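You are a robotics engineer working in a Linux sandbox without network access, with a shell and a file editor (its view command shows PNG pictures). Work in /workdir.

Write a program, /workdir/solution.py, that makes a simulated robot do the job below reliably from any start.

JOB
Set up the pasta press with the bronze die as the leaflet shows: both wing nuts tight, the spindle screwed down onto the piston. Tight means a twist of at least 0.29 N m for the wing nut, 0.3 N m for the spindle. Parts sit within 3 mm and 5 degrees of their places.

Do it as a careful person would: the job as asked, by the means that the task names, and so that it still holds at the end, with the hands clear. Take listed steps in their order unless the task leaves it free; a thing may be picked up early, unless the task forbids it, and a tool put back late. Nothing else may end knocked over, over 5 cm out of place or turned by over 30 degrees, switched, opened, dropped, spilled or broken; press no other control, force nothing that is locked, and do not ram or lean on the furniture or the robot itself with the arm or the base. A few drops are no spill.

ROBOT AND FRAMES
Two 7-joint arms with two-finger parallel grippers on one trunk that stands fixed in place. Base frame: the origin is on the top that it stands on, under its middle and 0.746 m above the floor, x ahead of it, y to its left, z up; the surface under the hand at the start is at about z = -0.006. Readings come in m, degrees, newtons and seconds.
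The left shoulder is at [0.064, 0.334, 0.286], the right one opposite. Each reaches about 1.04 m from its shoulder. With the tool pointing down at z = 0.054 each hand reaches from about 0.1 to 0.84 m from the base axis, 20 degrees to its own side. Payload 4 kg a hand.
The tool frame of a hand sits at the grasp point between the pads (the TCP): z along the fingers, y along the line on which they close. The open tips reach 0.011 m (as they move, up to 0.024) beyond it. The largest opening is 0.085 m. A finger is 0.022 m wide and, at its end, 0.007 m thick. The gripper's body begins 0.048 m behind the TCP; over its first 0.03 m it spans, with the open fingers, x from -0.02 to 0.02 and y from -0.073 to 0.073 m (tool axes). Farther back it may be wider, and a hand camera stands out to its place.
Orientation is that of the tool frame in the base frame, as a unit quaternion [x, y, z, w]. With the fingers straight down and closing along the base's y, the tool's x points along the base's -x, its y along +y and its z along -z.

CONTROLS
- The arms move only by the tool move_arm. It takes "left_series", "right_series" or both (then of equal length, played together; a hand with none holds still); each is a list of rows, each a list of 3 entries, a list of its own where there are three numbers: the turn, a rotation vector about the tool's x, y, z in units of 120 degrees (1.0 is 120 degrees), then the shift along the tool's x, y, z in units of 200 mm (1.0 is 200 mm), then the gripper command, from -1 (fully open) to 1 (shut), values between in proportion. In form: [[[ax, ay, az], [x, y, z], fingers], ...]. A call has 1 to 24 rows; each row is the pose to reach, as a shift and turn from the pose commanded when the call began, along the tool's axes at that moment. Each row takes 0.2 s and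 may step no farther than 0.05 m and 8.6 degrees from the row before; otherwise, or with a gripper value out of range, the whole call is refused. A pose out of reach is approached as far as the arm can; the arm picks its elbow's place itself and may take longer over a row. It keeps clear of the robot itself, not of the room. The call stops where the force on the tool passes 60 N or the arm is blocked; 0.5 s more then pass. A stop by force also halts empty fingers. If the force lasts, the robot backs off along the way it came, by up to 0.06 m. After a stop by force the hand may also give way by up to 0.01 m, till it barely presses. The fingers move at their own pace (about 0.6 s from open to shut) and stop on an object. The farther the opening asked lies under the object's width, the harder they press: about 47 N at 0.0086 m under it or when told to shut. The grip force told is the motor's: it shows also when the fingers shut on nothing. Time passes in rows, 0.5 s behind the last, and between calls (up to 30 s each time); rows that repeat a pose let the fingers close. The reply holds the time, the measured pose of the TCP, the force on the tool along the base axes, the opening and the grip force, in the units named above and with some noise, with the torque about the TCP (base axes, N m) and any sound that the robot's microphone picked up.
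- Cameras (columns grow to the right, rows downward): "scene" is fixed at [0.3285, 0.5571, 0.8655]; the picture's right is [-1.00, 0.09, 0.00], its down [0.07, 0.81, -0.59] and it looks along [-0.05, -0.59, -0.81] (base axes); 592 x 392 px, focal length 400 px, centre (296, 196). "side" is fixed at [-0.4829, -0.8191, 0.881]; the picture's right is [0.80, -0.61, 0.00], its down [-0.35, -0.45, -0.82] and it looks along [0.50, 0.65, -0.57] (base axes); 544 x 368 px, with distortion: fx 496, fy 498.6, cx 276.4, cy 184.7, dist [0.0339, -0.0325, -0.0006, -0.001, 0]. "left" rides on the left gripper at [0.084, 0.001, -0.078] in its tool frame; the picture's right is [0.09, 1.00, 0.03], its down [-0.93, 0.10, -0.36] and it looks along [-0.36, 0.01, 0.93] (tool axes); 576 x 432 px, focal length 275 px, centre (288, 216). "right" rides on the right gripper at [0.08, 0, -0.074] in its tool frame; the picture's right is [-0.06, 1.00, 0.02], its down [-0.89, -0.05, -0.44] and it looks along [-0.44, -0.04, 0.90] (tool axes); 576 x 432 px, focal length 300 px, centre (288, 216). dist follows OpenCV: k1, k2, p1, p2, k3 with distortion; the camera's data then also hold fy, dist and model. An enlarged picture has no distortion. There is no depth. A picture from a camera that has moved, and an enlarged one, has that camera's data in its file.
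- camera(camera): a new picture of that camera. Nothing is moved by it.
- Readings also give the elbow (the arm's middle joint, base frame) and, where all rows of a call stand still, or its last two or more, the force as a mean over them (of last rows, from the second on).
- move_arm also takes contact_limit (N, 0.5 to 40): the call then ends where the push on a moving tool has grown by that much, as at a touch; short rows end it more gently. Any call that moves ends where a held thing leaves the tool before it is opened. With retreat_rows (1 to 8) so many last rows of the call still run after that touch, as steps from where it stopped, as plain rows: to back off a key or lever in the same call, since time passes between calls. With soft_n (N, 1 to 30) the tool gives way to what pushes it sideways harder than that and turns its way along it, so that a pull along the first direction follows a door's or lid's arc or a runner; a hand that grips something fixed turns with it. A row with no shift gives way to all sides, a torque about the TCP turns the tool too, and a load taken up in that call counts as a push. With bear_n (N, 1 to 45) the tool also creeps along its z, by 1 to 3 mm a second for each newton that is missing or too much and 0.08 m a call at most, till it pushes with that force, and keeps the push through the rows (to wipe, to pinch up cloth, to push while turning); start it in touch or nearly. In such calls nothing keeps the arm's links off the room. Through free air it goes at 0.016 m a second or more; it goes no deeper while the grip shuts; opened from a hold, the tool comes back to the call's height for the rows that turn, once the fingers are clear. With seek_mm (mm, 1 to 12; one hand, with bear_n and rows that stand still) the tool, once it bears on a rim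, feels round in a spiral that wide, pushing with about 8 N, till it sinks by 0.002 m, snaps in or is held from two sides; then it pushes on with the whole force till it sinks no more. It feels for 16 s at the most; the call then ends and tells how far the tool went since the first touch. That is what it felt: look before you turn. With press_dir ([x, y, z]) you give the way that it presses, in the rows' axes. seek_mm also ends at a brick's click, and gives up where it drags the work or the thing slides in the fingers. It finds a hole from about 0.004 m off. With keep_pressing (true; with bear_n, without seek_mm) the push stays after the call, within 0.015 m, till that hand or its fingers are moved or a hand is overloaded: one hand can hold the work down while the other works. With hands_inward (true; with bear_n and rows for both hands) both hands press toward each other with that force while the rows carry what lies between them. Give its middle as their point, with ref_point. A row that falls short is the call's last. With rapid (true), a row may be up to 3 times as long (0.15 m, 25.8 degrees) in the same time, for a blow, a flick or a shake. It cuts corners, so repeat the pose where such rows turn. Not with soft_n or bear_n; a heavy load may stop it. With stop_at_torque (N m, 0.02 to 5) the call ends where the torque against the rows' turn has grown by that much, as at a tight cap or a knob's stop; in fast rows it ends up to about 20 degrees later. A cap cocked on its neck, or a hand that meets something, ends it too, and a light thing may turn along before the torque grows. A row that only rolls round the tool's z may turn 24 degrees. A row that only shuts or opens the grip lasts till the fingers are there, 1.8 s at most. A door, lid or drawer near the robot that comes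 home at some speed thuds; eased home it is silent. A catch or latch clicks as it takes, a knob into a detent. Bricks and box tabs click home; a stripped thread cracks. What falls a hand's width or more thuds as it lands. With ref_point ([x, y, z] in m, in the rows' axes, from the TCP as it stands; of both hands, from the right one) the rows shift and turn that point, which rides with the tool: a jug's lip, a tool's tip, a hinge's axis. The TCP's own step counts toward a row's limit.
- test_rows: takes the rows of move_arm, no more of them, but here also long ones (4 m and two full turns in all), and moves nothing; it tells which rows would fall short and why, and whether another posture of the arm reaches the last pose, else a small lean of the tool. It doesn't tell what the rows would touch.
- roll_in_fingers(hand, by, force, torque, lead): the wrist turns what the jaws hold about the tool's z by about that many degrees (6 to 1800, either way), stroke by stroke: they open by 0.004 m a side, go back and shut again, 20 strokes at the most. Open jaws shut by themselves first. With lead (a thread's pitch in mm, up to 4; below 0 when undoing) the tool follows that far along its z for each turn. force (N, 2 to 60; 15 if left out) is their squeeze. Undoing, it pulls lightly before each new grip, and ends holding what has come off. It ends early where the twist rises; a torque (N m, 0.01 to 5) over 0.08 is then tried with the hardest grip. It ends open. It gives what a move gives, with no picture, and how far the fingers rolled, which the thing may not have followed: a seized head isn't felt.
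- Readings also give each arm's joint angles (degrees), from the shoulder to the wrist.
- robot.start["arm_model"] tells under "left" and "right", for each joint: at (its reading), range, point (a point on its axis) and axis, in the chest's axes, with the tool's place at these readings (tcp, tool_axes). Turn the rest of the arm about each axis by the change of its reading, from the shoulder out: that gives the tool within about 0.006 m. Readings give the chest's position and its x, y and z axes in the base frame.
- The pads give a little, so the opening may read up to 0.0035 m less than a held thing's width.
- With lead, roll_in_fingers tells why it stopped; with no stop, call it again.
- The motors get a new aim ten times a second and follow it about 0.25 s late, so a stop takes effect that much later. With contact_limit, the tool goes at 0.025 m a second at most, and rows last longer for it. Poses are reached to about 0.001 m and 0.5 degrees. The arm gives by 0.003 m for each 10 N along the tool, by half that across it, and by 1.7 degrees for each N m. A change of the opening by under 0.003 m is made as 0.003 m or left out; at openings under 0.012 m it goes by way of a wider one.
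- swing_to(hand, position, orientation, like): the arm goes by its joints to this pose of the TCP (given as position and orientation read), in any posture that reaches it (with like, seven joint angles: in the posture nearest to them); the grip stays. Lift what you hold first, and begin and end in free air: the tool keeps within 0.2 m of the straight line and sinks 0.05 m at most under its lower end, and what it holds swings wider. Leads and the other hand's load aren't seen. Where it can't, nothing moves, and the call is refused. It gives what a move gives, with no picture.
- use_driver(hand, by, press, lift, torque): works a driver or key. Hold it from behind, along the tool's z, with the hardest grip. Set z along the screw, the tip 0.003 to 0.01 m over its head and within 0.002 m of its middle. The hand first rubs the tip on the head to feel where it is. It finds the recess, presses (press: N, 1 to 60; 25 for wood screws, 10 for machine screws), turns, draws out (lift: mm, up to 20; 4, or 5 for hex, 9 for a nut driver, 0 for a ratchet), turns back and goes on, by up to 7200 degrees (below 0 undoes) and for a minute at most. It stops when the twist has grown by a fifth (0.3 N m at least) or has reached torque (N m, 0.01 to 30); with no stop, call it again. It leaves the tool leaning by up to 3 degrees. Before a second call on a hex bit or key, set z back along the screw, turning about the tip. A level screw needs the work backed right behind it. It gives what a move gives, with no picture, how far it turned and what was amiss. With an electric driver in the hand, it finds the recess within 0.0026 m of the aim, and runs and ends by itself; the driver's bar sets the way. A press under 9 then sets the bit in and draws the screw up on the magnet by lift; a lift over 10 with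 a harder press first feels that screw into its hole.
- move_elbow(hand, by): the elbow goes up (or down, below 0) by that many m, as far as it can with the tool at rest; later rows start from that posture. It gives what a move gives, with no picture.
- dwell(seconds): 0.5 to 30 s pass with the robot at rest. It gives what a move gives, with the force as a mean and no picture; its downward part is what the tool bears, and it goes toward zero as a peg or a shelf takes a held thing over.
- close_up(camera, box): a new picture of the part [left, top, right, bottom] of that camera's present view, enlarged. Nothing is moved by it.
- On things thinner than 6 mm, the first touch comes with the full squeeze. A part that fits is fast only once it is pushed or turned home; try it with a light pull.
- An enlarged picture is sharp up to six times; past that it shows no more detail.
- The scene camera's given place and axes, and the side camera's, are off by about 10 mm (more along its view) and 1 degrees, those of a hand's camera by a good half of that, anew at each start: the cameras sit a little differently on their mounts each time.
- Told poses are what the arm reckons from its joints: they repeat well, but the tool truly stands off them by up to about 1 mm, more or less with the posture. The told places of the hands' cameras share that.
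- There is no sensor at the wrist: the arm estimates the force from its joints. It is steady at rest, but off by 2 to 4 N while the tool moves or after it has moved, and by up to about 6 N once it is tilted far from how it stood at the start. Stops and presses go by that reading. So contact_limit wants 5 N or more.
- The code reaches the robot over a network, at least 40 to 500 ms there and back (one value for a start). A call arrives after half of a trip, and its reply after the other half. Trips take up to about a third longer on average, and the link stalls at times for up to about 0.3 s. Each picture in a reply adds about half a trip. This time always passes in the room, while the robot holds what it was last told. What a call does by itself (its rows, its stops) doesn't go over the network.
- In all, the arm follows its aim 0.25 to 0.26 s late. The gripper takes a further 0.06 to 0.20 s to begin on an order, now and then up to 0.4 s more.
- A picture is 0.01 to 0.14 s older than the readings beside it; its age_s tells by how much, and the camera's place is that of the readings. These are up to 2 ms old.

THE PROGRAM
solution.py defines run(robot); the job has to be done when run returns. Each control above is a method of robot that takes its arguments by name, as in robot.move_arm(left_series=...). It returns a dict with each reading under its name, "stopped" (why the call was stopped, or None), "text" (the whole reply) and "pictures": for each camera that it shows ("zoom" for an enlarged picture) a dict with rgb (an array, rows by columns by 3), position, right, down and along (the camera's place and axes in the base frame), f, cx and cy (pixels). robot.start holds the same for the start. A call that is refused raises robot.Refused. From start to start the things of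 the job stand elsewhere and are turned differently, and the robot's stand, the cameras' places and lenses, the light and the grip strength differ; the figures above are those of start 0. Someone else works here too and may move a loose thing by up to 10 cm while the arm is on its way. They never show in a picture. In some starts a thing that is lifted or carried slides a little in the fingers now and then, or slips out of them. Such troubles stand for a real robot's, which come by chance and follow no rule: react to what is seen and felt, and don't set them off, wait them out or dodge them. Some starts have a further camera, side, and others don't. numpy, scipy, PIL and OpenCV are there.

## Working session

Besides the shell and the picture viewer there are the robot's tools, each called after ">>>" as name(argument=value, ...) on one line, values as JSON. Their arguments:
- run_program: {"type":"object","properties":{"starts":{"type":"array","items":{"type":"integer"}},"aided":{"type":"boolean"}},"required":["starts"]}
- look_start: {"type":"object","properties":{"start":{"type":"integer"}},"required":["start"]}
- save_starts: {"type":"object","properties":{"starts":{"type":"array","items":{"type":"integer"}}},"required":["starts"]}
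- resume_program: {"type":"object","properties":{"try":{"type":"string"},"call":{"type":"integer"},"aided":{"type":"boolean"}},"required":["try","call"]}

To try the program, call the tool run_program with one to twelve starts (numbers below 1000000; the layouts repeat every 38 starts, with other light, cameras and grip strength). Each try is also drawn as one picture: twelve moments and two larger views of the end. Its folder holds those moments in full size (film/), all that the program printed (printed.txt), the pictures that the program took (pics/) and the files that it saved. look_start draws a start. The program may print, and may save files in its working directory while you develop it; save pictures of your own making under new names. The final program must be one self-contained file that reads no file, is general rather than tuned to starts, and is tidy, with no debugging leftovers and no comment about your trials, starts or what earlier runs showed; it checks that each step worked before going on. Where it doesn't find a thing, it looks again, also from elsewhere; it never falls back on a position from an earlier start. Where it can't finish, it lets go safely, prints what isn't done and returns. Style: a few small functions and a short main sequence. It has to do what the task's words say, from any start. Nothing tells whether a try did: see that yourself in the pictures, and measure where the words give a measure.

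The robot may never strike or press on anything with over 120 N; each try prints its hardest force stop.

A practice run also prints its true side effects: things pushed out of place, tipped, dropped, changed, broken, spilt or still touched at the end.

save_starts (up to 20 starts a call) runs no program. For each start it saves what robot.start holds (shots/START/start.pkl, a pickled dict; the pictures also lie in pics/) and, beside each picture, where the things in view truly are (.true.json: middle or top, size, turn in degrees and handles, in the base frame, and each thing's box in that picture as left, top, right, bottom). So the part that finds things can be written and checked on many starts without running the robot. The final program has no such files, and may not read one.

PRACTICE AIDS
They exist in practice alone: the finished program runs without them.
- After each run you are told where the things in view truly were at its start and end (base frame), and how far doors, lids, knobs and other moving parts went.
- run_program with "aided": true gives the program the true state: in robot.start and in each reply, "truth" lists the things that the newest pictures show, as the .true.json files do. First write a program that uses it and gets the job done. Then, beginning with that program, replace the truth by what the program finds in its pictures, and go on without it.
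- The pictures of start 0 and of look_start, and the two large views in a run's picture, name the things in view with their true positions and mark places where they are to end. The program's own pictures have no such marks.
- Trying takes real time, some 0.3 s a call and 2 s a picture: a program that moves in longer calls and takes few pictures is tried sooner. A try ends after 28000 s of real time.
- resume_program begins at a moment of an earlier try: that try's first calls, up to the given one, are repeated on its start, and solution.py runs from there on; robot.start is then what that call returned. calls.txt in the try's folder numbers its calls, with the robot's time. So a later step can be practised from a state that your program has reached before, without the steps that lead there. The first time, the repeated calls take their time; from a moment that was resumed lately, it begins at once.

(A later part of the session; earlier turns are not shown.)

```bash
cd /workdir && cat src/g_job.py
```

```text
# ---------------------------------------------------------------- the job

# The level on the stand at which a part comes to rest, how far it dips in on its way there, and its possible turns.
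SEATS = {
    "bronze die": (51, 5, ANY_WAY),
    "barrel": (56, 9, ANY_WAY),
    "piston": (108, 24, ANY_WAY),
    "yoke": (132, 22, (0, 180)),
    "wing nut": (152.5, 1, ANY_WAY),
    "spindle": (163, 1, ANY_WAY),
}
ROD_SPACING, PISTON_HEIGHT = 56, 36

# Where a part is aimed, round its seat, at one try after the other.
AIMS = [(0, 0), (-1, 0), (0.5, 0.9), (0.5, -0.9)]

# Places in the list of the parts that are built in.
YOKE, FIRST_NUT, SECOND_NUT, SPINDLE = 3, 4, 5, 6

# The pitch of each thread, and a hold on the hub, in which the wings or the bar bear on the fingers if it slips.
THREADS = {"wing nut": (1.5 * MM, NUT_HUB), "spindle": (4 * MM, SPINDLE_HUB)}
MOST_ROLL = 135

# Twists in N m. The arm only estimates them from its joints, so TIGHT lies well over what the job asks.
SNUG, TIGHT = 0.4, 0.8

# Pushes in N.
GENTLE, FIRM = 12, 45


def press(arm, poses, force, **options):
    """Bears down through the poses, and eases off again."""
    arm.run(poses, bear_n=force, **options)
    arm.run([arm.aim] * 6, bear_n=6)


def line_up(bench, arm, goal, height):
    """Holds the load at that height over its goal, by a look at both; gives the goal as seen from there."""
    if not hover(bench, arm, shift(z=height) @ goal):
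        raise Trouble(f"the {arm.load.name} has slipped")
    stand = bench.stand.at(bench.stand.pose)
    if fit(stand, [arm.look()], [0.002, 0.002], 0.002, [arm.carried, *bench.built]) > SEEN:
        goal = stand.pose @ inv(bench.stand.pose) @ goal
    arm.go([shift(z=height) @ goal @ inv(arm.load.pose)])
    return goal


def start_thread(arm):
    """Turns the load onto its thread under a light push; tells whether it then holds against a light pull."""
    arm.twist(MOST_ROLL - arm.roll(arm.pose), 8, SNUG, arm.load.pose @ turn("x", 180), bear_n=9)
    height = arm.pose[2, 3]
    lower(arm, -0.008)
    return arm.pose[2, 3] < height + 0.6 * MM


def seat(bench, arm, goal):
    """Brings the load home, or starts it on its thread; if that fails, it is lifted off again.

    A piston that sticks on its way is left there, as it would lift the barrel.
    """
    def rest():
        return arm.carried.pose[2, 3] - goal[2, 3]

    name = arm.load.name
    dip = SEATS[name][1] * bench.stand.size * MM
    force, leeway = (FIRM, 0.8 * dip) if name == "piston" else (GENTLE, 3.5 * MM)
    goal = line_up(bench, arm, goal, dip + 4 * MM)
    lower(arm, dip + 12 * MM)
    for push in range(3):
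        if rest() > 2 * MM:
            search = {"seek_mm": 4} if push == 1 and rest() > 0.8 * dip else {}
            press(arm, [arm.aim] * 24, force, **search)
    if rest() < leeway and (name not in THREADS or start_thread(arm)):
        return True
    arm.go(line(arm.aim, shift(z=dip + 4 * MM) @ arm.aim, 0.005))
    return False


def both_sides(bench, arm, part):
    return [bench.view([arm], part.middle(), 0.25, yaw, -10, 0.16) for yaw in (180, 0)]


def is_home(part, goal):
    x, y, z = (part.pose - goal)[:3, 3]
    return np.hypot(x, y) < 3 * MM and -20 * MM < z < 3 * MM and tilt(part.pose) < 4


def put_in(bench, name, goals):
    """Fetches a part and leaves it at one of the goals; gives the arm and the part."""
    arm, goal = take(bench, name, goals)
    if name in THREADS:
        goal = min(goals, key=lambda goal: (arm.roll(goal @ inv(arm.load.pose)) + MOST_ROLL) % 360)
    if not any(seat(bench, arm, shift(x * MM, y * MM) @ goal) for x, y in AIMS):
        raise Trouble(f"the {name} does not go home")
    bench.loose.append(part := let_go(arm))
    if name not in THREADS:
        part.pose = goal
    return arm, part


def tamp(bench, piston, goal):
    """Presses a sticking piston home with the shut fingertips, leading its stem to the middle."""
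    top = piston.spot(z=PISTON_HEIGHT)[:3, 3]
    arm = bench.arms_for(top)[0]
    bench.travel(arm, pointing_down(top + [0, 0, finger_reach(0) + 0.006], 120 * arm.sign), 0)
    lower(arm, 0.012)
    press(arm, [shift(*share * (goal[:2, 3] - top[:2])) @ arm.aim for share in np.linspace(0, 1, 24)], FIRM)
    withdraw(arm)
    piston.pose = goal
    return arm, piston


def install(bench, name, side=0):
    """Puts a part in its place and looks whether it sits there."""
    level, dip, spins = SEATS[name]
    goals = [bench.stand.spot(ROD_SPACING * side, 0, level) @ turn("z", spin) for spin in spins]
    part = min(bench.named(name), key=lambda thing: apart(thing.pose, goals[0]))
    if not is_home(part, goals[0]):
        sticks = name == "piston" and apart(part.pose, goals[0]) < 0.9 * dip * MM
        arm, part = tamp(bench, part, goals[0]) if sticks else put_in(bench, name, goals)
        if not (bench.refit_along(part, both_sides(bench, arm, part), np.arange(0, dip, 8) * MM) and is_home(part, goals[0])):
            raise Trouble(f"the {name} is not seated")
    bench.loose.remove(part)
    bench.built.append(part)


def stack(bench, *names):
    """Installs those of the parts that are not in place yet, one on the other."""
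    for name in names[len(bench.built):]:
        install(bench, name)


def review(bench):
    """Counts the topmost part as loose again if a mishap has knocked it out of its seat."""
    exposed = all(norm((thing.middle() - bench.stand.middle())[:2]) > 0.06 for thing in bench.loose)
    if exposed and bench.built and bench.built[-1].name in ("bronze die", "barrel"):
        part = bench.built[-1]
        goal, pictures = part.pose, both_sides(bench, bench.arms_for(part.middle())[0], part)
        if not (bench.refit(part, pictures, 3) and is_home(part, goal)):
            bench.loose.append(bench.built.pop())
            bench.locate(part)


def gauge(bench, arm, part):
    """Looks how far a threaded part has still to go: all three end level with the yoke's top."""
    yoke = bench.built[YOKE]
    pictures = both_sides(bench, arm, part)
    if not (bench.refit(yoke, pictures, 1) and bench.refit(part, pictures, 0, spins=ALL_SPINS)):
        raise Trouble(f"the {part.name} is not on its thread")
    return part.pose[2, 3] - yoke.spot(z=TOPS["yoke"])[2, 3]


def wind(bench, arm, part, angle, step, torque):
    """Turns a part down its thread, stroke by stroke; tells whether the twist reached that torque on the way."""
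    pitch, hold = THREADS[part.name]
    part.pose = shift(*part.pose[:3, 3]) @ turn("z", to_vector(part.pose)[5])
    for stroke in range(int(angle / 180) + 3):
        grasp = min(grasps([arm], part, hold, [0]), key=lambda g: (arm.roll(part.pose @ g.pose) + MOST_ROLL) % 360)
        if stroke:
            arm.twist(arm.roll(part.pose @ grasp.pose) - arm.roll(arm.pose), 23)
        else:
            bench.travel(arm, shift(z=0.03) @ part.pose @ grasp.pose, grasp.opening)
        seize(part, grasp)
        roll, unloaded = arm.roll(arm.pose), arm.torque
        stopped = arm.twist(min(angle, MOST_ROLL - roll), step, torque, bear_n=5)
        reached = stopped and (arm.torque - unloaded > 0.8 * torque or arm.twist(15, 1, torque))
        turned = arm.roll(arm.pose) - roll
        part.pose, angle = part.pose @ turn("z", -turned) @ shift(z=-pitch * turned / 360), angle - turned
        withdraw(arm, 0.03)
        if reached or angle < 10:
            return reached
    return False


def run_down(bench, index):
    """Screws a part down till it all but touches; one nut tightened alone would cock the yoke."""
    part = bench.built[index]
    arm = bench.arms_for(part.middle())[0]
    snug = False
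    for _ in range(5):
        height = gauge(bench, arm, part)
        angle = 360 * height / THREADS[part.name][0] - 90
        if angle < 60 or (snug and height < 2 * MM):
            return
        snug = wind(bench, arm, part, angle * (0.75 if angle > 720 else 1), 15, SNUG)
    raise Trouble(f"the {part.name} does not run down its thread")


def tighten(bench, index):
    part = bench.built[index]
    arm = bench.arms_for(part.middle())[0]
    run_down(bench, index)
    if not wind(bench, arm, part, 720, 2, TIGHT) or abs(gauge(bench, arm, part)) > 2.5 * MM:
        raise Trouble(f"the {part.name} does not come tight on its seat")


def find_parts(bench):
    bench.loose.clear()
    if not bench.fixed:
        bench.spot_stand()
    bench.settle_arms()
    bench.calibrate()
    bench.take_stock()
    bench.find_nuts()


STEPS = [
    ("find the parts", find_parts),
    ("put in the bronze die", stack, "bronze die"),
    ("put on the barrel", stack, "bronze die", "barrel"),
    ("push in the piston", stack, "bronze die", "barrel", "piston"),
    ("put on the yoke", install, "yoke"),
    ("start the first wing nut", install, "wing nut", 1),
    ("run down the first wing nut", run_down, FIRST_NUT),
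    ("start the second wing nut", install, "wing nut", -1),
    ("tighten the second wing nut", tighten, SECOND_NUT),
    ("tighten the first wing nut", tighten, FIRST_NUT),
    ("start the spindle", install, "spindle"),
    ("tighten the spindle", tighten, SPINDLE),
]


def attempt(robot, bench, step, *arguments):
    """Tries a step several times; after each failure the hands are freed and its parts are sought again."""
    for tries in range(8):
        try:
            if tries:
                recover(bench)
                for thing in bench.loose:
                    if thing.name in (*arguments, bench.last_sought):
                        bench.locate(thing)
                review(bench)
            step(bench, *arguments)
            return True
        except (Trouble, robot.Refused) as trouble:
            print("Trouble:", trouble)
    return False


def stand_clear(bench):
    for arm in bench.arms:
        if arm.load:
            lower(arm, arm.pose[2, 3])
            withdraw(arm)
        bench.park(arm)


def run(robot):
    bench = Bench(robot)
    steps = list(STEPS)
    while steps and attempt(robot, bench, *steps[0][1:]):
        steps.pop(0)
    attempt(robot, bench, recover)
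    attempt(robot, bench, stand_clear)
    print("Not done: " + "; ".join(step[0] for step in steps) if steps else "The press is set up.")
```

```bash
cd /workdir && cat src/a_head.py src/d_arm.py
```

```text
"""Sets up the pasta press: die, barrel, piston, yoke, two wing nuts, spindle.

Things are found by matching the edges of simple shape models in the pictures of the hand
cameras, which are first calibrated on the press's stand. Poses are 4 x 4 matrices in the
base frame. Lengths are in metres and angles in degrees; shapes are given in millimetres.
"""
import contextlib
import functools
import itertools
from dataclasses import dataclass, field, replace

import cv2
import numpy as np
from numpy.linalg import inv, norm
from scipy.spatial import ConvexHull
from scipy.spatial.transform import Rotation

MM = 0.001
BOTH = (1, -1)


class Trouble(Exception):
    """A step did not work."""


# ---------------------------------------------------------------- poses

def shift(x=0.0, y=0.0, z=0.0):
    pose = np.eye(4)
    pose[:3, 3] = x, y, z
    return pose


def turn(axes, *angles):
    """Turns about the named axes, each carried along by the turns before it."""
    pose = np.eye(4)
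    for axis, angle in zip(axes, np.radians(angles)):
        i, j = {"x": (1, 2), "y": (2, 0), "z": (0, 1)}[axis]
        cos, sin = np.cos(angle), np.sin(angle)
        pose[:, [i, j]] = pose[:, [i, j]] @ [[cos, -sin], [sin, cos]]
    return pose


def make_pose(position, rotation):
    pose = shift(*position)
    pose[:3, :3] = rotation.as_matrix()
    return pose


def from_vector(vector):
    return make_pose(vector[:3], Rotation.from_rotvec(vector[3:], degrees=True))


def to_vector(pose):
    return np.r_[pose[:3, 3], Rotation.from_matrix(pose[:3, :3]).as_rotvec(degrees=True)]


def apply(pose, points):
    return np.asarray(points) @ pose[:3, :3].T + pose[:3, 3]


def apart(a, b):
    return norm(a[:3, 3] - b[:3, 3])


def tilt(pose):
    return np.degrees(np.arccos(np.clip(pose[2, 2], -1, 1)))


def pointing_down(point, yaw, pitch=0.0):
    return shift(*point) @ turn("zy", yaw, 180 + pitch)


def stride(start, end, step=0.035, angle=8.0):
    """How many rows the way from start to end takes."""
    way = to_vector(inv(start) @ end)
    return max(norm(way[:3]) / step, norm(way[3:]) / angle)


def line(start, end, step=0.04, angle=8.4):
    """Evenly spaced poses after start, up to end."""
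    way, count = to_vector(inv(start) @ end), int(stride(start, end, step, angle)) + 1
    return [start @ from_vector(way * k / count) for k in range(1, count + 1)]


# ---------------------------------------------------------------- arms

SHOULDER = np.array([0.06, 0.33, 0.286])
UPPER_ARM, FOREARM, WRIST = 0.4208, 0.3143, 0.3095
LEAST_ANGLES, MOST_ANGLES = np.array([[0, 0, 0, 15, 0, 10, 0], [120, 120, 0, 142, 90, 113, 160]])
FULLY_OPEN = 0.085
TOUCH, TORQUE_NOISE = 8, 0.2
HIGH = 0.38
PLAY = np.array([0.6 * MM] * 3 + [0.3] * 3)


def finger_reach(opening):
    """How far the fingertips stand out beyond the TCP."""
    return np.sqrt(0.05715 ** 2 - (opening / 2 - 0.0062) ** 2) - 0.0328


@functools.cache
def hand_shape(opening):
    half, tip = opening / 2 / MM, finger_reach(opening) / MM
    solids = [box(20, 44, -90, -48, 5), rod(40, -125, -105, -85), rod(47, *range(-365, -120, 30)),
              box(20, 20, -104, -62, 5, at=(83, 0, 0)), box(25, 45, -155, -120, 5, at=(57, 0, 0)),
              box(12, 18, -102, -62, 3, at=(-45, 0, 0))]
    for s in BOTH:
        solids += [box(11, 3.3, tip - 38, tip, at=(0, s * (half + 3.3), 0)),
                   box(8, 3.3, tip - 42, tip - 6, at=(0, s * (half + 9.6), 0)),
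                   box(18, 17, -60, tip - 40, 3, at=(0, s * (half + 17), 0)),
                   box(18, 12, -100, tip - 58, 3, at=(0, s * (50 + 0.28 * half), 0))]
    return Thing("hand", solids=solids)


class Arm:
    """One arm with its camera.

    load is the thing in its fingers, at its pose in the tool frame. offset makes its poses agree with its partner's.
    rest is where it waits while its partner works.
    """

    def __init__(self, robot, side):
        self.robot, self.side, self.sign = robot, side, 1 if side == "left" else -1
        self.reply, self.grip, self.load = robot.start, FULLY_OPEN, None
        self.shoulder, self.offset = SHOULDER * [1, self.sign, 1], np.eye(4)
        data = robot.start["pictures"][side]
        self.mount, self.focal = inv(self.pose) @ told_pose(data), data["f"]
        self.camera_error, self.last_aim, self.caution = np.eye(4), self.pose, {}
        self.rest, self.partner, self.walls = self.pose, None, None

    def reading(self, name):
        return np.array(self.reply[f"{self.side}_{name}"])

    @property
    def pose(self):
        return self.offset @ make_pose(self.reading("position"), Rotation.from_quat(self.reading("orientation")))

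    @property
    def aim(self):
        """The commanded pose, from which rows count: it lies within the motors' play of the measured one."""
        return self.pose @ from_vector(np.clip(to_vector(inv(self.pose) @ self.last_aim), -PLAY, PLAY))

    @property
    def opening(self):
        return float(self.reading("gripper_width"))

    @property
    def torque(self):
        return float(self.reading("torque")[2])

    @property
    def hand(self):
        return hand_shape(self.opening).at(self.pose)

    @property
    def resting_hand(self):
        return hand_shape(FULLY_OPEN).at(self.rest)

    @property
    def carried(self):
        return self.load.at(self.pose @ self.load.pose)

    def polar(self, pose):
        """A pose as the wrist's heading, reach and height, the tool's lean, and its roll from the heading."""
        x, y, z = apply(pose, [0, 0, -WRIST]) - self.shoulder
        heading = np.degrees(np.arctan2(y, x))
        relative = turn("xz", 180, -heading) @ pose
        return np.r_[heading, np.hypot(x, y), z, Rotation.from_matrix(relative[:3, :3]).as_euler("XYZ", degrees=True)]

    def from_polar(self, heading, reach, height, *angles):
        wrist = shift(*self.shoulder) @ turn("z", heading) @ shift(reach, 0, height)
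        return wrist @ turn("xxyz", 180, *angles) @ shift(z=WRIST)

    def roll(self, pose):
        return self.polar(pose)[5]

    def joints_for(self, pose):
        """Roughly the joint angles that reach a pose with the elbow up."""
        heading, reach, height, *_ = self.polar(pose)
        cosine = (reach ** 2 + height ** 2 - UPPER_ARM ** 2 - FOREARM ** 2) / (2 * UPPER_ARM * FOREARM)
        bend = np.arccos(np.clip(cosine, -1, 1))
        lean = np.arctan2(reach, height) - np.arctan2(FOREARM * np.sin(bend), UPPER_ARM + FOREARM * np.cos(bend))
        lean, bend = np.degrees([lean, bend])
        hand = turn("yz", -lean - bend, -heading) @ pose
        swivel, roll = self.sign * np.degrees(np.arctan2([hand[1, 2], -hand[2, 1]], [hand[0, 2], hand[2, 0]]))
        return np.array([-self.sign * heading, lean, 0, bend, swivel, tilt(hand), roll])

    def reaches(self, pose):
        """Tells whether the joints allow a pose, and the walls the elbow, which swings aside as the hand rolls."""
        heading, reach, height, _, _, roll = self.polar(pose)
        joints, slant = self.joints_for(pose), np.degrees(np.arctan2(reach, height))
        elbows = [apply(turn("zyzy", heading, slant, swing, joints[1] - slant), [0, 0, UPPER_ARM]) for swing in (0, -roll / 4)]
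        in_range = all(LEAST_ANGLES <= abs(joints)) and all(abs(joints) <= MOST_ANGLES)
        return reach > 0.2 and abs(roll) < 160 and in_range and all(self.walls.distance(self.shoulder + elbows) > 0.09)

    def eased(self, pose, level):
        """An upright pose at that level which is near the given one and well within reach."""
        heading, reach, _, _, _, roll = self.polar(pose)
        return self.from_polar(*np.clip([heading, reach], [-55, 0.3], [55, 0.42]), level + WRIST - SHOULDER[2], 0, 0, 0.8 * roll)

    def arc(self, *stops):
        """Poses that lead from stop to stop round the shoulder and never roll the wrist through its limit."""
        path = []
        for first, last in itertools.pairwise(map(self.polar, stops)):
            samples = [self.from_polar(*values) for values in np.linspace(first, last, 21)]
            count = 20 * max(stride(a, b) for a, b in itertools.pairwise(samples))
            path += [self.from_polar(*values) for values in np.linspace(first, last, int(count) + 2)[1:]]
        return path

    def ways(self, goal):
        """Ways to a goal, each as rise, passage and descent: first direct ones, then such as lead through easy poses."""
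        for most_rise, level in itertools.product((0.4, 0.1, 0.01), np.arange(0.06, 0.42, 0.03)):
            up, down = (shift(z=np.clip(level - pose[2, 3], 0, most_rise)) @ pose for pose in (self.pose, goal))
            between = [self.eased(pose, level) for pose in (up, down) if most_rise < 0.4]
            yield self.arc(self.pose, up), self.arc(up, *between, down), self.arc(down, goal)

    def rows(self, poses):
        ways = [to_vector(inv(self.aim) @ pose) for pose in poses]
        for before, way in itertools.pairwise(ways):
            if norm(way[3:] - before[3:]) > 180:
                way[3:] *= 1 - 360 / norm(way[3:])
        fingers = float(np.clip(1 - 2 * self.grip / FULLY_OPEN, -1, 1))
        return {f"{self.side}_series": [[list(way[3:] / 120), list(way[:3] / 0.2), fingers] for way in ways]}

    def can_follow(self, path):
        chosen = np.linspace(len(path) - 1, 0, 24).astype(int)[::-1]
        return "short" not in self.robot.test_rows(**self.rows([path[k] for k in chosen]))["text"]

    def run(self, poses, **options):
        """Takes the TCP through the poses, a row for each; gives the reason if it was stopped."""
        while poses:
            poses = line(self.aim, poses[0]) + poses[1:]
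            batch, poses = poses[:24], poses[24:]
            self.reply = self.robot.move_arm(**self.rows(batch), **options)
            reason = self.reply["stopped"] or (apart(self.pose, batch[-1]) > 0.05 and "out of reach")
            self.last_aim = self.pose if reason else batch[-1]
            if reason:
                return reason
        return None

    def go(self, poses, **options):
        """Runs through the poses and makes sure of the last. An arm that has once bumped feels its way from then on."""
        for way in (poses + poses[-1:], poses[-1:], poses[-1:]):
            if reason := self.run(way, **(self.caution | options)):
                if "passed its limit" in reason:
                    self.caution = {"contact_limit": 20}
                raise Trouble(f"the {self.side} arm stopped: {reason}")
            if apart(self.pose, poses[-1]) < 1.1 * MM:
                return
        if apart(self.pose, poses[-1]) > 3 * MM:
            raise Trouble(f"the {self.side} arm fell short")

        self.grip = opening
        self.run([self.aim] * 2)

    def swing(self, pose):
        """Goes to the pose in the posture that joints_for assumes."""
        orientation = Rotation.from_matrix(pose[:3, :3]).as_quat()
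        with contextlib.suppress(self.robot.Refused):
            self.reply = self.robot.swing_to(hand=self.side, position=list(pose[:3, 3]), orientation=list(orientation),
                                             like=list(self.joints_for(pose)))
            self.last_aim = self.pose

    def settle(self, walls, stand):
        """Chooses a rest on the arm's own side of the stand, well off the walls, and goes there."""
        wish = shift(0.38, stand.pose[1, 3] + 0.46 * self.sign, HIGH)
        poses = [self.from_polar(heading, reach, HIGH + WRIST - SHOULDER[2], 0, 0, 0)
                 for heading in range(-60, 61, 5) for reach in np.arange(0.25, 0.46, 0.02)]
        self.walls = walls
        self.rest = min(poses, key=lambda p: apart(p, wish) - 10 * min(walls.distance(p[:3, 3]), 0.17) - self.reaches(p))
        self.swing(self.rest)

    @property
    def has_elbow_room(self):
        return self.walls.distance(self.shoulder + [0.1, 0, 0]) > 0.16

    def twist(self, angle, step, torque=5, pivot=shift(), **options):
        """Turns the hand clockwise, a step in each row, about a pivot in the tool frame; tells whether it met that torque."""
        start, unloaded = self.aim @ pivot, self.torque + TORQUE_NOISE
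        angles = np.linspace(0, angle, int(abs(angle) / step) + 2)[1:]
        for batch in np.array_split(angles, len(angles) // 22 + 1):
            lacking = float(np.clip(unloaded + torque - self.torque, TORQUE_NOISE, torque))
            if reason := self.run([start @ turn("z", a) @ inv(pivot) for a in batch], stop_at_torque=lacking, **options):
                return "torque" in reason
        return False

    def viewpoint(self, target, distance, yaw, pitch):
        """The tool pose that has the target in the middle of the picture."""
        return pointing_down(target, yaw * self.sign, pitch) @ shift(*-apply(self.mount, [0, 0, distance]))

    def look(self, target=None, width=None):
        """A whole picture, or one that is about so wide round a target."""
        if width is None:
            return Picture(self.robot.camera(camera=self.side)["pictures"][self.side], self)
        x, y, depth = apply(inv(self.pose @ self.mount @ self.camera_error), target)
        half = FRAME / 2 * np.clip(width * self.focal / depth / FRAME[0], 1 / 6, 1)
        middle = np.clip(FRAME / 2 + self.focal * np.array([x, y]) / depth, half, FRAME - half)
        reply = self.robot.close_up(camera=self.side, box=np.r_[middle - half, middle + half].tolist())
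        return Picture(reply["pictures"]["zoom"], self)

    def glance(self, sway, nod):
        """A picture for which only the hand turns, about its wrist."""
        self.run([self.rest @ shift(z=-WRIST) @ turn("xy", sway * self.sign, nod) @ shift(z=WRIST)] * 2)
        return self.look()

    def sight(self, thing):
        return self.look(thing.middle(), 2.7 * norm(thing.points() - thing.middle(), axis=1).max() + 0.03)
```

```bash
cd /workdir && cat src/f_handling.py; cat src/dev.py; cat sm.sh
```

```text
# ---------------------------------------------------------------- handling

ANY_WAY = range(0, 360, 15)

# Leans of the hand from a part's axis: all of them, and those at which the camera sees the part's top.
ANY_LEAN, LEANS_IN_SIGHT = range(-135, 136, 5), range(-25, 136, 5)


@dataclass
class Hold:
    """Where a part may be held, in millimetres.

    level and aside give a point, which the tips pass by the bite, and which may lie off the pads' middle.
    About it the hand spins, leans and twists.
    """
    level: float
    bite: float
    width: float
    spins: tuple = (90, 270)
    twist: float = 0
    aside: float = 0
    off_middle: float = 0


NUT_HUB, WING_TIPS = Hold(7, 3, 17, (0, 180)), Hold(18, 7, 41)
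ONE_WING = [Hold(18, 4, 3.4, [90 - 90 * s], aside=14 * s) for s in BOTH]
WINGS_BY_CORNERS = [Hold(15.5, 1.5, 41, off_middle=8 * s) for s in BOTH]
SPINDLE_HUB, SHAFT = Hold(80, 9, 26, (0, 180)), [Hold(52, 6, 15), Hold(43, 2.5, 15)]
BAR = [Hold(80, 4.5, 9, twist=90 * s, aside=25.5 * t) for t in BOTH for s in BOTH]
HOLDS = {
    "bronze die": [Hold(10, 4, 50, ANY_WAY)],
    "barrel": [Hold(66, 10, 56, ANY_WAY)],
    "piston": [Hold(29, 8, 14, ANY_WAY)],
    "yoke": [Hold(7, 4, 44, (0, 180)), Hold(22, 7, 30, ANY_WAY), Hold(25, 5, 30, ANY_WAY)],
    "wing nut": [WING_TIPS, NUT_HUB, *ONE_WING],
    "spindle": [SPINDLE_HUB, *SHAFT],
}
TOPPLED_HOLDS = {
    "barrel": [Hold(45, 10, 54), *(Hold(38, -14, 76, ANY_WAY, 90 * s) for s in BOTH)],
    "yoke": [Hold(27, 6, 30), Hold(32, 6, 30), Hold(32, 4, 30, (70, 110, 250, 290))],
    "wing nut": [WING_TIPS, Hold(13, 4, 41), Hold(13, 2, 41), *WINGS_BY_CORNERS,
                 *(Hold(8.5, 5, 17, ANY_WAY, 90 * s) for s in BOTH)],
    "spindle": [*SHAFT, Hold(50, 3, 15, (78, 102, 258, 282)), *BAR],
}

# The hand stays within MOST_LEAN of straight down. A part set down at a slight tilt settles by itself.
MOST_LEAN, SLIGHT_TILTS = 56, (22, 33)

# Where the table ends before the stand.
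FRONT_EDGE = -0.35


def is_handy(pose):
    return tilt(pose) > 180 - MOST_LEAN


def release_opening(width):
    """On a wide part the fingertips toe in and keep hold like tongs, unless they are opened far."""
    return min(max(width + 0.008, 2 * width - 0.01), FULLY_OPEN)


@dataclass
class Grasp:
    """An arm's TCP in the frame of a part, and the part's width there."""
    arm: Arm
    pose: np.ndarray
    width: float

    @property
    def opening(self):
        return self.width + 0.012

    def room(self, thing_pose, obstacles, opening):
        """The hand's clearance on a part at that pose, and on its way to it and up from it."""
        pose = thing_pose @ self.pose
        way = [p for back in (0.012, 0.045, 0.1) for p in (pose @ shift(z=-back), shift(z=back) @ pose)]
        if not (is_handy(pose) and all(map(self.arm.reaches, [pose, *way]))):
            return 0.0
        obstacles = [*obstacles, self.arm.partner.resting_hand]
        least = min(gap(hand_shape(width).at(pose), obstacles) for width in (self.width, opening))
        return 0.0 if least < 0.7 * MM else min(0.015, 8 * least, *(gap(hand_shape(opening).at(p), obstacles) for p in way))

    def merit(self, thing_pose, obstacles, opening):
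        """More for room, easy reach and an upright hand; 0 where the grasp is not possible."""
        room, pose = self.room(thing_pose, obstacles, opening), thing_pose @ self.pose
        if room < 0.004:
            return 0.0
        _, reach, _, _, _, roll = self.arm.polar(pose)
        return room / 0.004 - abs(reach - 0.42) / 0.15 - abs(roll) / 400 + tilt(pose) / 10

    def best_goal(self, goals, obstacles):
        """The goal at which this grasp has most merit, or None."""
        merits = [self.merit(goal, obstacles, release_opening(self.width)) for goal in goals]
        return goals[np.argmax(merits)] if any(merits) else None


def rolled(thing):
    """How far a lying thing has rolled about its own axis."""
    return np.degrees(np.arctan2(*thing.pose[2, :2])) if is_lying(thing) else 0


def grasps(arms, thing, hold, leans):
    level, bite, width, aside = np.array([hold.level, hold.bite, hold.width, hold.aside]) * MM * thing.size
    offset = turn("z", hold.twist) @ shift(hold.off_middle * MM, 0, bite - finger_reach(width))
    for lean, spin in itertools.product(leans, hold.spins):
        pose = shift(aside, 0, level) @ turn("zy", spin if aside else spin - rolled(thing), 180 + lean) @ offset
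        square = abs(pose[2, 1] * pose[2, 2]) < 0.01
        if square and is_handy(thing.pose @ pose) and gap(hand_shape(width + 0.003).at(pose), [thing.at(shift())]) > 0.5 * MM:
            yield from (Grasp(arm, pose, width) for arm in arms)


def holds(bench, thing):
    if tilt(thing.pose) > 45:
        return TOPPLED_HOLDS[thing.name]
    among_pegs = thing.name == "wing nut" and thing.pose[2, 3] > bench.stand.pose[2, 3] + 0.02
    return [WING_TIPS, *ONE_WING] if among_pegs else HOLDS[thing.name]


def plan(bench, thing, goals, leans):
    """The thing, the best grasp that brings it to one of the goals, and that goal; or None."""
    obstacles = bench.obstacles(thing)
    for hold in holds(bench, thing):
        options = [(g.merit(thing.pose, obstacles, g.opening), g) for g in grasps(bench.next_arms, thing, hold, leans)
                   if any(is_handy(goal @ g.pose) for goal in goals)]
        for merit, grasp in sorted(options, key=lambda option: -option[0]):
            if merit and (goal := grasp.best_goal(goals, obstacles)) is not None:
                stops = [shift(z=up) @ pose @ grasp.pose for pose in (thing.pose, goal) for up in (0.1, 0, 0.1)]
                if bench.can_follow(grasp.arm, *stops):
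                    return thing, grasp, goal
    return None


def seize(thing, grasp):
    """Goes the last short way to a thing and shuts the fingers on it."""
    arm = grasp.arm
    arm.go(line(arm.pose, thing.pose @ grasp.pose, 0.004), contact_limit=TOUCH)
    arm.set_grip(grasp.width - 0.01)
    if abs(arm.opening - grasp.width) > min(0.004, grasp.width / 2):
        raise Trouble(f"the fingers missed the {thing.name}")
    arm.load = thing.at(inv(arm.pose) @ thing.pose)


def approach(bench, thing, grasp):
    """Comes up to a thing, looking again at each stage; tells whether there is still room for the grasp."""
    def has_room(slack):
        if not bench.refit(thing, [arm.sight(thing)], 0, slack, 0.0005):
            raise Trouble(f"the {thing.name} is no longer where it was")
        return gap(arm.hand.at(thing.pose @ grasp.pose), bench.obstacles(thing)) > 0

    arm, bench.last_sought = grasp.arm, thing.name
    try:
        bench.travel(arm, thing.pose @ grasp.pose @ shift(z=-0.08), grasp.opening)
    except Trouble:
        bench.next_arms = [other for other in bench.arms if other is not arm] or bench.arms
        raise
    if not has_room(0.008):
        return False
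    arm.go(line(arm.pose, thing.pose @ grasp.pose @ shift(z=-0.03), 0.015))
    return has_room(0.003)


def pick(bench, thing, grasp):
    seize(thing, grasp)
    bench.loose.remove(thing)
    lift(bench, grasp.arm)
    check_load(grasp.arm, 0.005)


def lift(bench, arm):
    """Raises the load a little: straight up if there is room, else away from what is near."""
    def room(way):
        return min(0.01, *(gap(body.at(way @ body.pose), bench.obstacles()) for body in (arm.hand, arm.carried)))

    way = max((shift(x, y, 0.04) for x, y in itertools.product((0, 0.01, -0.01), repeat=2)), key=room)
    arm.go(line(arm.pose, way @ arm.pose, 0.012))


def check_load(arm, slack):
    """Notes how the load sits in the fingers; tells whether it was seen there."""
    thing = arm.carried
    lean = np.degrees(np.arctan2(*arm.load.pose[[0, 2], 2]))
    pivot = arm.pose @ shift(z=finger_reach(arm.opening) - 0.005) @ turn("y", lean)
    seen = recognise(thing, [arm.sight(thing)], [0.003, 0.001, 0.0015, 0.5, 3, 5], slack, pivot)
    arm.load.pose = inv(arm.pose) @ thing.pose
    return seen


def hover(bench, arm, goal):
    """Carries the load to a pose in the air; tells whether it was seen there."""
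    bench.travel(arm, shift(z=0.02) @ goal @ inv(arm.load.pose))
    check_load(arm, 0.012)
    for _ in range(3):
        arm.go([goal @ inv(arm.load.pose)])
        seen = check_load(arm, 0.003)
        if tilt(inv(goal) @ arm.carried.pose) < 1.5:
            break
    return seen


def lower(arm, depth):
    """Sinks gently, or rises, till something holds the load back."""
    arm.run(line(arm.aim, shift(z=-depth) @ arm.aim, 1.3 * MM), contact_limit=TOUCH)


def withdraw(arm, distance=0.045):
    arm.set_grip(release_opening(arm.opening) if arm.load else arm.opening + 0.008)
    arm.load = None
    arm.run(line(arm.pose, arm.pose @ shift(z=-distance), 0.012))


def let_go(arm):
    thing = arm.carried
    withdraw(arm)
    return thing


def free_spots(bench, thing):
    """The few places on the table that have the most room round them."""
    spots = np.array(list(itertools.product(np.arange(0.1, 0.5, 0.01), np.arange(-0.3, 0.3, 0.01), bench.stand.pose[2:3, 3])))
    _, *others = bench.obstacles(thing if is_lying(thing) else None)
    room = np.min([other.distance(spots + [0, 0, up]) - up / 2 for other in others for up in (0.005, 0.12)], axis=0)
    strain = np.max([abs(norm((spots - arm.shoulder)[:, :2], axis=1) - 0.42) for arm in bench.arms], axis=0)
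    from_edge = apply(inv(bench.table), spots)[:, 0] - FRONT_EDGE
    worth = np.minimum(room, from_edge).clip(max=0.12) - 0.2 * strain
    for _ in range(5):
        spot = spots[worth.argmax()]
        worth[norm(spots - spot, axis=1) < 0.1] = -1
        yield spot


def poses_on(bench, spot, thing, angle):
    """The poses at that tilt in which a thing has room on a spot."""
    _, *others = bench.obstacles(thing)
    face = resting(thing, angle) @ turn("z", rolled(thing))
    poses = [shift(*spot) @ turn("z", spin) @ face for spin in ANY_WAY]
    return [pose for pose in poses if gap(thing.at(pose), others) > 0.004]


def put_down(bench, arm, goal):
    hover(bench, arm, shift(z=0.005) @ goal)
    lower(arm, 0.015)
    bench.loose.append(let_go(arm))
    if tilt(goal) > 1:
        bench.locate(bench.loose[-1])


def set_aside(bench, arm):
    grasp = Grasp(arm, inv(arm.load.pose), arm.opening)
    for spot, angle in itertools.product(free_spots(bench, arm.load), resting_tilts(arm.load)):
        if (goal := grasp.best_goal(poses_on(bench, spot, arm.load, angle), bench.obstacles())) is not None:
            return put_down(bench, arm, goal)
    raise Trouble(f"there is no place for the {arm.load.name}")


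def recover(bench):
    """Frees both hands: what they still carry is put down on the table."""
    for arm in bench.arms:
        if arm.load and arm.opening > max(arm.grip + 0.004, MM):
            set_aside(bench, arm)
        elif arm.load:
            bench.loose.append(arm.carried)
            arm.load = None
        elif arm.grip < FULLY_OPEN:
            withdraw(arm)


def first(moves):
    return next(filter(None, moves), None)


def plan_standing(bench, thing, spot):
    """A move that leaves a thing upright on that spot, or None."""
    angles = (0, *SLIGHT_TILTS) if thing.name in ("yoke", "wing nut") else [0]
    leans = LEANS_IN_SIGHT if thing.name == "spindle" else ANY_LEAN
    return first(plan(bench, thing, poses_on(bench, spot, thing, angle), leans) for angle in angles)


def plan_lying(bench, thing, spot, angle):
    """A move that lays a toppled thing on that spot, if it can so that it may be stood up next; or None."""
    if tilt(thing.pose) > 135:
        goals = [pose @ turn("z", spin) for pose in poses_on(bench, spot, thing, angle + SLIGHT_TILTS[0]) for spin in (0, 180)]
    else:
        goals = [pose for pose in poses_on(bench, spot, thing, angle)[::3] if plan_standing(bench, thing.at(pose), spot)]
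    return plan(bench, thing, goals, ANY_LEAN)


def stopovers(bench, thing):
    """Moves that bring a thing nearer to standing where it can be gripped from above."""
    spots = [spot for spot in free_spots(bench, thing) if plan(bench, thing.at(shift(*spot)), [shift(*spot)], [0])]
    yield from (plan_standing(bench, thing, spot) for spot in spots)
    if tilt(thing.pose) > 45:
        yield from (plan_lying(bench, thing, spot, angle) for spot in spots for angle in resting_tilts(thing) if 45 < angle < 135)


def take(bench, name, goals):
    """Picks up a part from straight above, if need be after moving it or a part next to it; gives the arm and the goal."""
    for _ in range(8):
        parts = bench.named(name)
        near = [thing for thing in bench.loose if thing.name in HOLDS.keys() - {name} and gap(thing, parts) < 0.06]
        direct = first(plan(bench, thing, goals, [0]) for thing in parts)
        move = direct or first(move for thing in parts + near for move in stopovers(bench, thing))
        bench.next_arms = bench.arms
        if not move:
            break
        thing, grasp, goal = move
        if approach(bench, thing, grasp):
            pick(bench, thing, grasp)
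            if direct:
                return grasp.arm, goal
            put_down(bench, grasp.arm, goal)
    raise Trouble(f"the {name} cannot be gripped")




# ---- dev hooks
import pickle, time, os
LOG=[]; FITS=[]; T0=time.time()
def V(p):
    v=to_vector(p); yaw=np.degrees(np.arctan2(p[1,0],p[0,0])); return f"[{v[0]*1e3:.1f} {v[1]*1e3:.1f} {v[2]*1e3:.1f} yaw {yaw:.1f} tilt {tilt(p):.1f}]"
_pi=Picture.__init__
def _pinit(self,data,arm):
    _pi(self,data,arm); self.n=len(LOG)
    LOG.append(dict({k:v for k,v in data.items() if k!='rgb'},jpg=cv2.imencode('.png',data['rgb'])[1],side=arm.side,reply={k:v for k,v in arm.reply.items() if k not in('pictures','text','arm_model')},err=arm.camera_error))
Picture.__init__=_pinit
def TT(t): return (t.name,t.pose.copy(),t.size)
_fit=fit
def fit(thing,pictures,freedom,slack,others=(),pivot=None):
    p0=thing.pose; rec=dict(thing=TT(thing),pics=[p.n for p in pictures],freedom=freedom,slack=slack,others=[TT(o) for o in others if o.name in SHAPES],pivot=pivot)
    q=_fit(thing,pictures,freedom,slack,others,pivot); rec.update(out=TT(thing),q=q); FITS.append(rec)
    print(f"   fit#{len(FITS)-1} {thing.name} p{[p.n for p in pictures]} q={q:.2f} {V(thing.pose)} moved {((thing.pose-p0)[:3,3]*1e3).round(1)} s={thing.size:.3f}")
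    return q
_find=Map.find
def _f(self,thing,*a,**k):
    t=time.time(); r=_find(self,thing,*a,**k); print(f"   find {thing.name} {r[0]:.2f} {V(r[1].pose)} {time.time()-t:.1f}s"); return r
Map.find=_f
class Spy:
    def __init__(s,r): s._r=r; s.n=0; s.t=0; s.side='left'; s.elbow=(9,)
    def __getattr__(s,k):
        f=getattr(s._r,k)
        if k in('start','Refused'): return f
        def g(**kw):
            s.n+=1; r=f(**kw); s.t=r.get('time',s.t)
            if 'left_elbow' in r and BENCH and BENCH[-1].arms[0].walls: s.elbow=min(s.elbow,*[(round(float(BENCH[-1].arms[0].walls.distance(np.array(r[h+'_elbow']))),3),h,s.n) for h in('left','right')])
            opts={a:b for a,b in kw.items() if not a.endswith('series')}
            if k in('move_arm','roll_in_fingers','dwell') and (opts or r['stopped'] or 'sound' in r['text'] or len(kw.get('left_series') or kw.get('right_series'))==1 and 'holds_tight' in [f.name for f in __import__('traceback').extract_stack()]):
                side=kw.get('hand') or ('left' if 'left_series' in kw else 'right' if 'right_series' in kw else s.side); s.side=side
                p=make_pose(r[side+'_position'],Rotation.from_quat(r[side+'_orientation']))
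                extra={a:b for a,b in r.items() if not a.startswith(('left','right','chest','text','pictures','time','stopped','truth'))}
                print(f"   c{s.n} t{s.t:.0f} {side[0]} {opts} {V(p)} F{r[side+'_wrist_force']} T{r[side+'_torque']} w{r[side+'_gripper_width']*1e3:.1f} g{r[side+'_grasp_force']}",(r['stopped'] or '')[:90],extra or '')
            if k=='test_rows' and 'short' in r['text']: print('   ',r['text'])
            return r
        return g
_ar=Arm.run
def _arun(self,poses,**o):
    r=_ar(self,poses,**o)
    if not o and (r or apart(self.pose,poses[-1])>.002):
        t=self.reply['text']; print(f"   SHORT c{SPY.n} {self.side} want {V(poses[-1])} is {V(self.pose)} q{self.reading('joint angles').round()} model{self.joints_for(self.pose).round()} F{self.reading('wrist_force')} | {t[:t.find('time')][:200]!r}")
    return r
Arm.run=_arun
SNAP={}; BENCH=[]
_bi=Bench.__init__
def _binit(self,robot): _bi(self,robot); BENCH.append(self)
Bench.__init__=_binit
def snap():
    b=BENCH[-1]
    SNAP[SPY.n]=dict(fixed=[TT(t) for t in b.fixed],built=[TT(t) for t in b.built],loose=[TT(t) for t in b.loose],arms=[(a.camera_error,a.offset,a.grip,a.load and TT(a.load),a.mount,a.focal) for a in b.arms])
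def restore(robot):
    import base64
    S,st=pickle.loads(base64.b64decode(STATE)); SPY.n=CALL
    b=Bench(type('R',(),dict(start=st)))
    b.fixed,b.built,b.loose=([Thing(*t) for t in S[k]] for k in('fixed','built','loose')); b.stand=b.fixed[0]
    for a,(a.camera_error,a.cast,a.grip,l,a.mount,a.focal) in zip(b.arms,S['arms']): a.load=l and Thing(*l); a.offset=np.eye(4) if a.cast is None else a.cast; a.robot=robot; a.reply=robot.start
    SPY.start=st
    return b
def _wrap(name):
    f=globals().get(name)
    if not f: return
    def sh(a): return f"{a.name}{V(a.pose)}" if isinstance(a,Thing) else f"grasp {a.arm.side} w{a.width*1e3:.0f} {V(a.pose)}" if type(a).__name__=='Grasp' else V(a) if getattr(a,'shape',0)==(4,4) else ' '.join(map(sh,a)) if isinstance(a,tuple) else f"{a:.5f}" if isinstance(a,float) else str(a) if isinstance(a,(str,int,bool,np.bool_)) or a is None else ''
    def g(*a,**k):
        print(f"> {name} c{SPY.n} t{SPY.t:.0f} r{time.time()-T0:.0f}",sh(a)); snap(); r=f(*a,**k); snap()
        if r is not None: print(f"< {name}",sh(r))
        return r
    globals()[name]=g
for _n in 'pick seat let_go put_down install recover gauge wind run_down tighten'.split(): _wrap(_n)
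STEPS=[(s[0],globals()[s[1].__name__],*s[2:]) for s in STEPS]
_run=run
def run(robot):
    global SPY
    SPY=Spy(robot)
    np.set_printoptions(suppress=True,linewidth=200)
    try: _run(SPY)
    except Exception:
        import traceback; print('CRASH',traceback.format_exc())
    finally:
        st=dict(SPY.start); st['pictures']={k:v for k,v in st['pictures'].items() if k in('left','right')}
        pickle.dump(dict(start=st,pics=LOG,fits=FITS,snap=SNAP),open('log.pkl','wb'))
        for t in BENCH[-1].built: print('BUILT',t.name,apply(inv(BENCH[-1].stand.frame),t.pose[:3,3]).round(1),round(tilt(t.pose),1))
        print('END',SPY.elbow,f"c{SPY.n} t{SPY.t:.0f} r{time.time()-T0:.0f} cpu{time.process_time():.0f} mem{__import__('resource').getrusage(0).ru_maxrss//1024}")
        print(' '*2500)
#!/bin/bash
# short summary of runs: sm.sh 028
for d in /workdir/runs/$1*; do echo "== $(basename $d)"; grep "Trouble\|CRASH\|Error\|^END\|Not done\|set up\|seek_mm\|< seat False\|sound\|left the tool" $d/printed.txt | sed "s/ F\[.*g[0-9.]* / /; s/stopped in row [0-9]* ([a-z]* hand)://; s/{'bear_n': \([0-9]*\), 'seek_mm': 4}/seek\1/" | cut -c1-150; grep "^< gauge" $d/printed.txt | awk '{printf "%.2f ",$3*1000} END{print ""}'; grep ^BUILT $d/printed.txt | cut -c7- | tr -s ' ' | tr '\n' ';'; echo; done
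```

```bash
cd /workdir && ls runs | tail -8; f=runs/075_start71/printed.txt; grep -n "> tighten\|> wind\|< wind\|Trouble\|< gauge" $f | cut -c1-140
```

```text
074_start33
074_start34
074_start35
074_start36
075_start29
075_start36
075_start71
075_start72
293:Trouble: the right arm stopped: stopped in row 4 (right hand): the held thing left the tool; the commanded pose is now the measured one
498:Trouble: the right arm stopped: stopped in row 5 (right hand): the held thing left the tool; the commanded pose is now the measured one
855:< gauge 0.00583
856:> wind c363 t504 r617   wing nut[452.5 -42.8 143.4 yaw 170.7 tilt 0.8] 981.76077 15 0.40000
877:< wind False
897:< gauge 0.00251
898:> wind c411 t606 r735   wing nut[452.7 -42.9 140.5 yaw -83.9 tilt 0.0] 511.96879 15 0.40000
909:< wind False
929:< gauge 0.00076
930:> wind c443 t669 r812   wing nut[452.6 -43.1 138.5 yaw 125.7 tilt 0.0] 91.51631 15 0.40000
934:< wind False
954:< gauge 0.00010
1049:> tighten c525 t788 r949  5
1070:< gauge 0.00539
1071:> wind c535 t803 r964   wing nut[565.0 -50.6 143.1 yaw -15.8 tilt 0.9] 902.07313 15 0.40000
1095:< wind False
1115:< gauge 0.00229
1116:> wind c589 t915 r1083   wing nut[564.6 -50.6 140.2 yaw 164.1 tilt 0.0] 459.04330 15 0.40000
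1128:< wind False
1148:< gauge 0.00097
1149:> wind c622 t983 r1157   wing nut[564.9 -50.6 139.0 yaw 76.6 tilt 0.0] 143.91388 15 0.40000
1153:< wind False
1173:< gauge 0.00057
1174:> wind c643 t1017 r1191   wing nut[564.9 -50.4 138.4 yaw -67.8 tilt 0.0] 720 2 0.80000
1196:Trouble: the fingers missed the wing nut
1198:> tighten c679 t1117 r1358  5
1219:< gauge -0.00069
1220:> wind c690 t1131 r1372   wing nut[564.8 -50.3 137.4 yaw -40.8 tilt 0.0] 720 2 0.80000
1224:< wind True
1244:< gauge -0.00070
1245:> tighten c711 t1164 r1416  4
1266:< gauge 0.00014
1267:> wind c721 t1181 r1434   wing nut[452.8 -43.0 137.9 yaw 34.2 tilt 0.0] 720 2 0.80000
1281:Trouble: the fingers missed the wing nut
1283:> tighten c747 t1251 r1574  4
1304:< gauge -0.00026
1305:> wind c758 t1263 r1586   wing nut[452.8 -43.0 137.5 yaw -140.4 tilt 0.0] 720 2 0.80000
1309:< wind True
1329:< gauge -0.00019
1524:> tighten c885 t1447 r1834  6
1545:< gauge 0.01484
1546:> wind c895 t1462 r1851   spindle[508.8 -46.2 152.6 yaw 77.7 tilt 0.1] 934.06343 15 0.40000
1571:< wind False
1591:< gauge 0.00424
1592:> wind c947 t1573 r2027   spindle[508.9 -46.3 142.3 yaw -136.1 tilt 0.0] 291.56217 15 0.40000
1599:< wind False
1619:< gauge 0.00121
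1620:> wind c973 t1622 r2094   spindle[509.0 -46.3 138.9 yaw -67.5 tilt 0.0] 720 2 0.80000
1626:< wind True
1646:< gauge 0.00025
```

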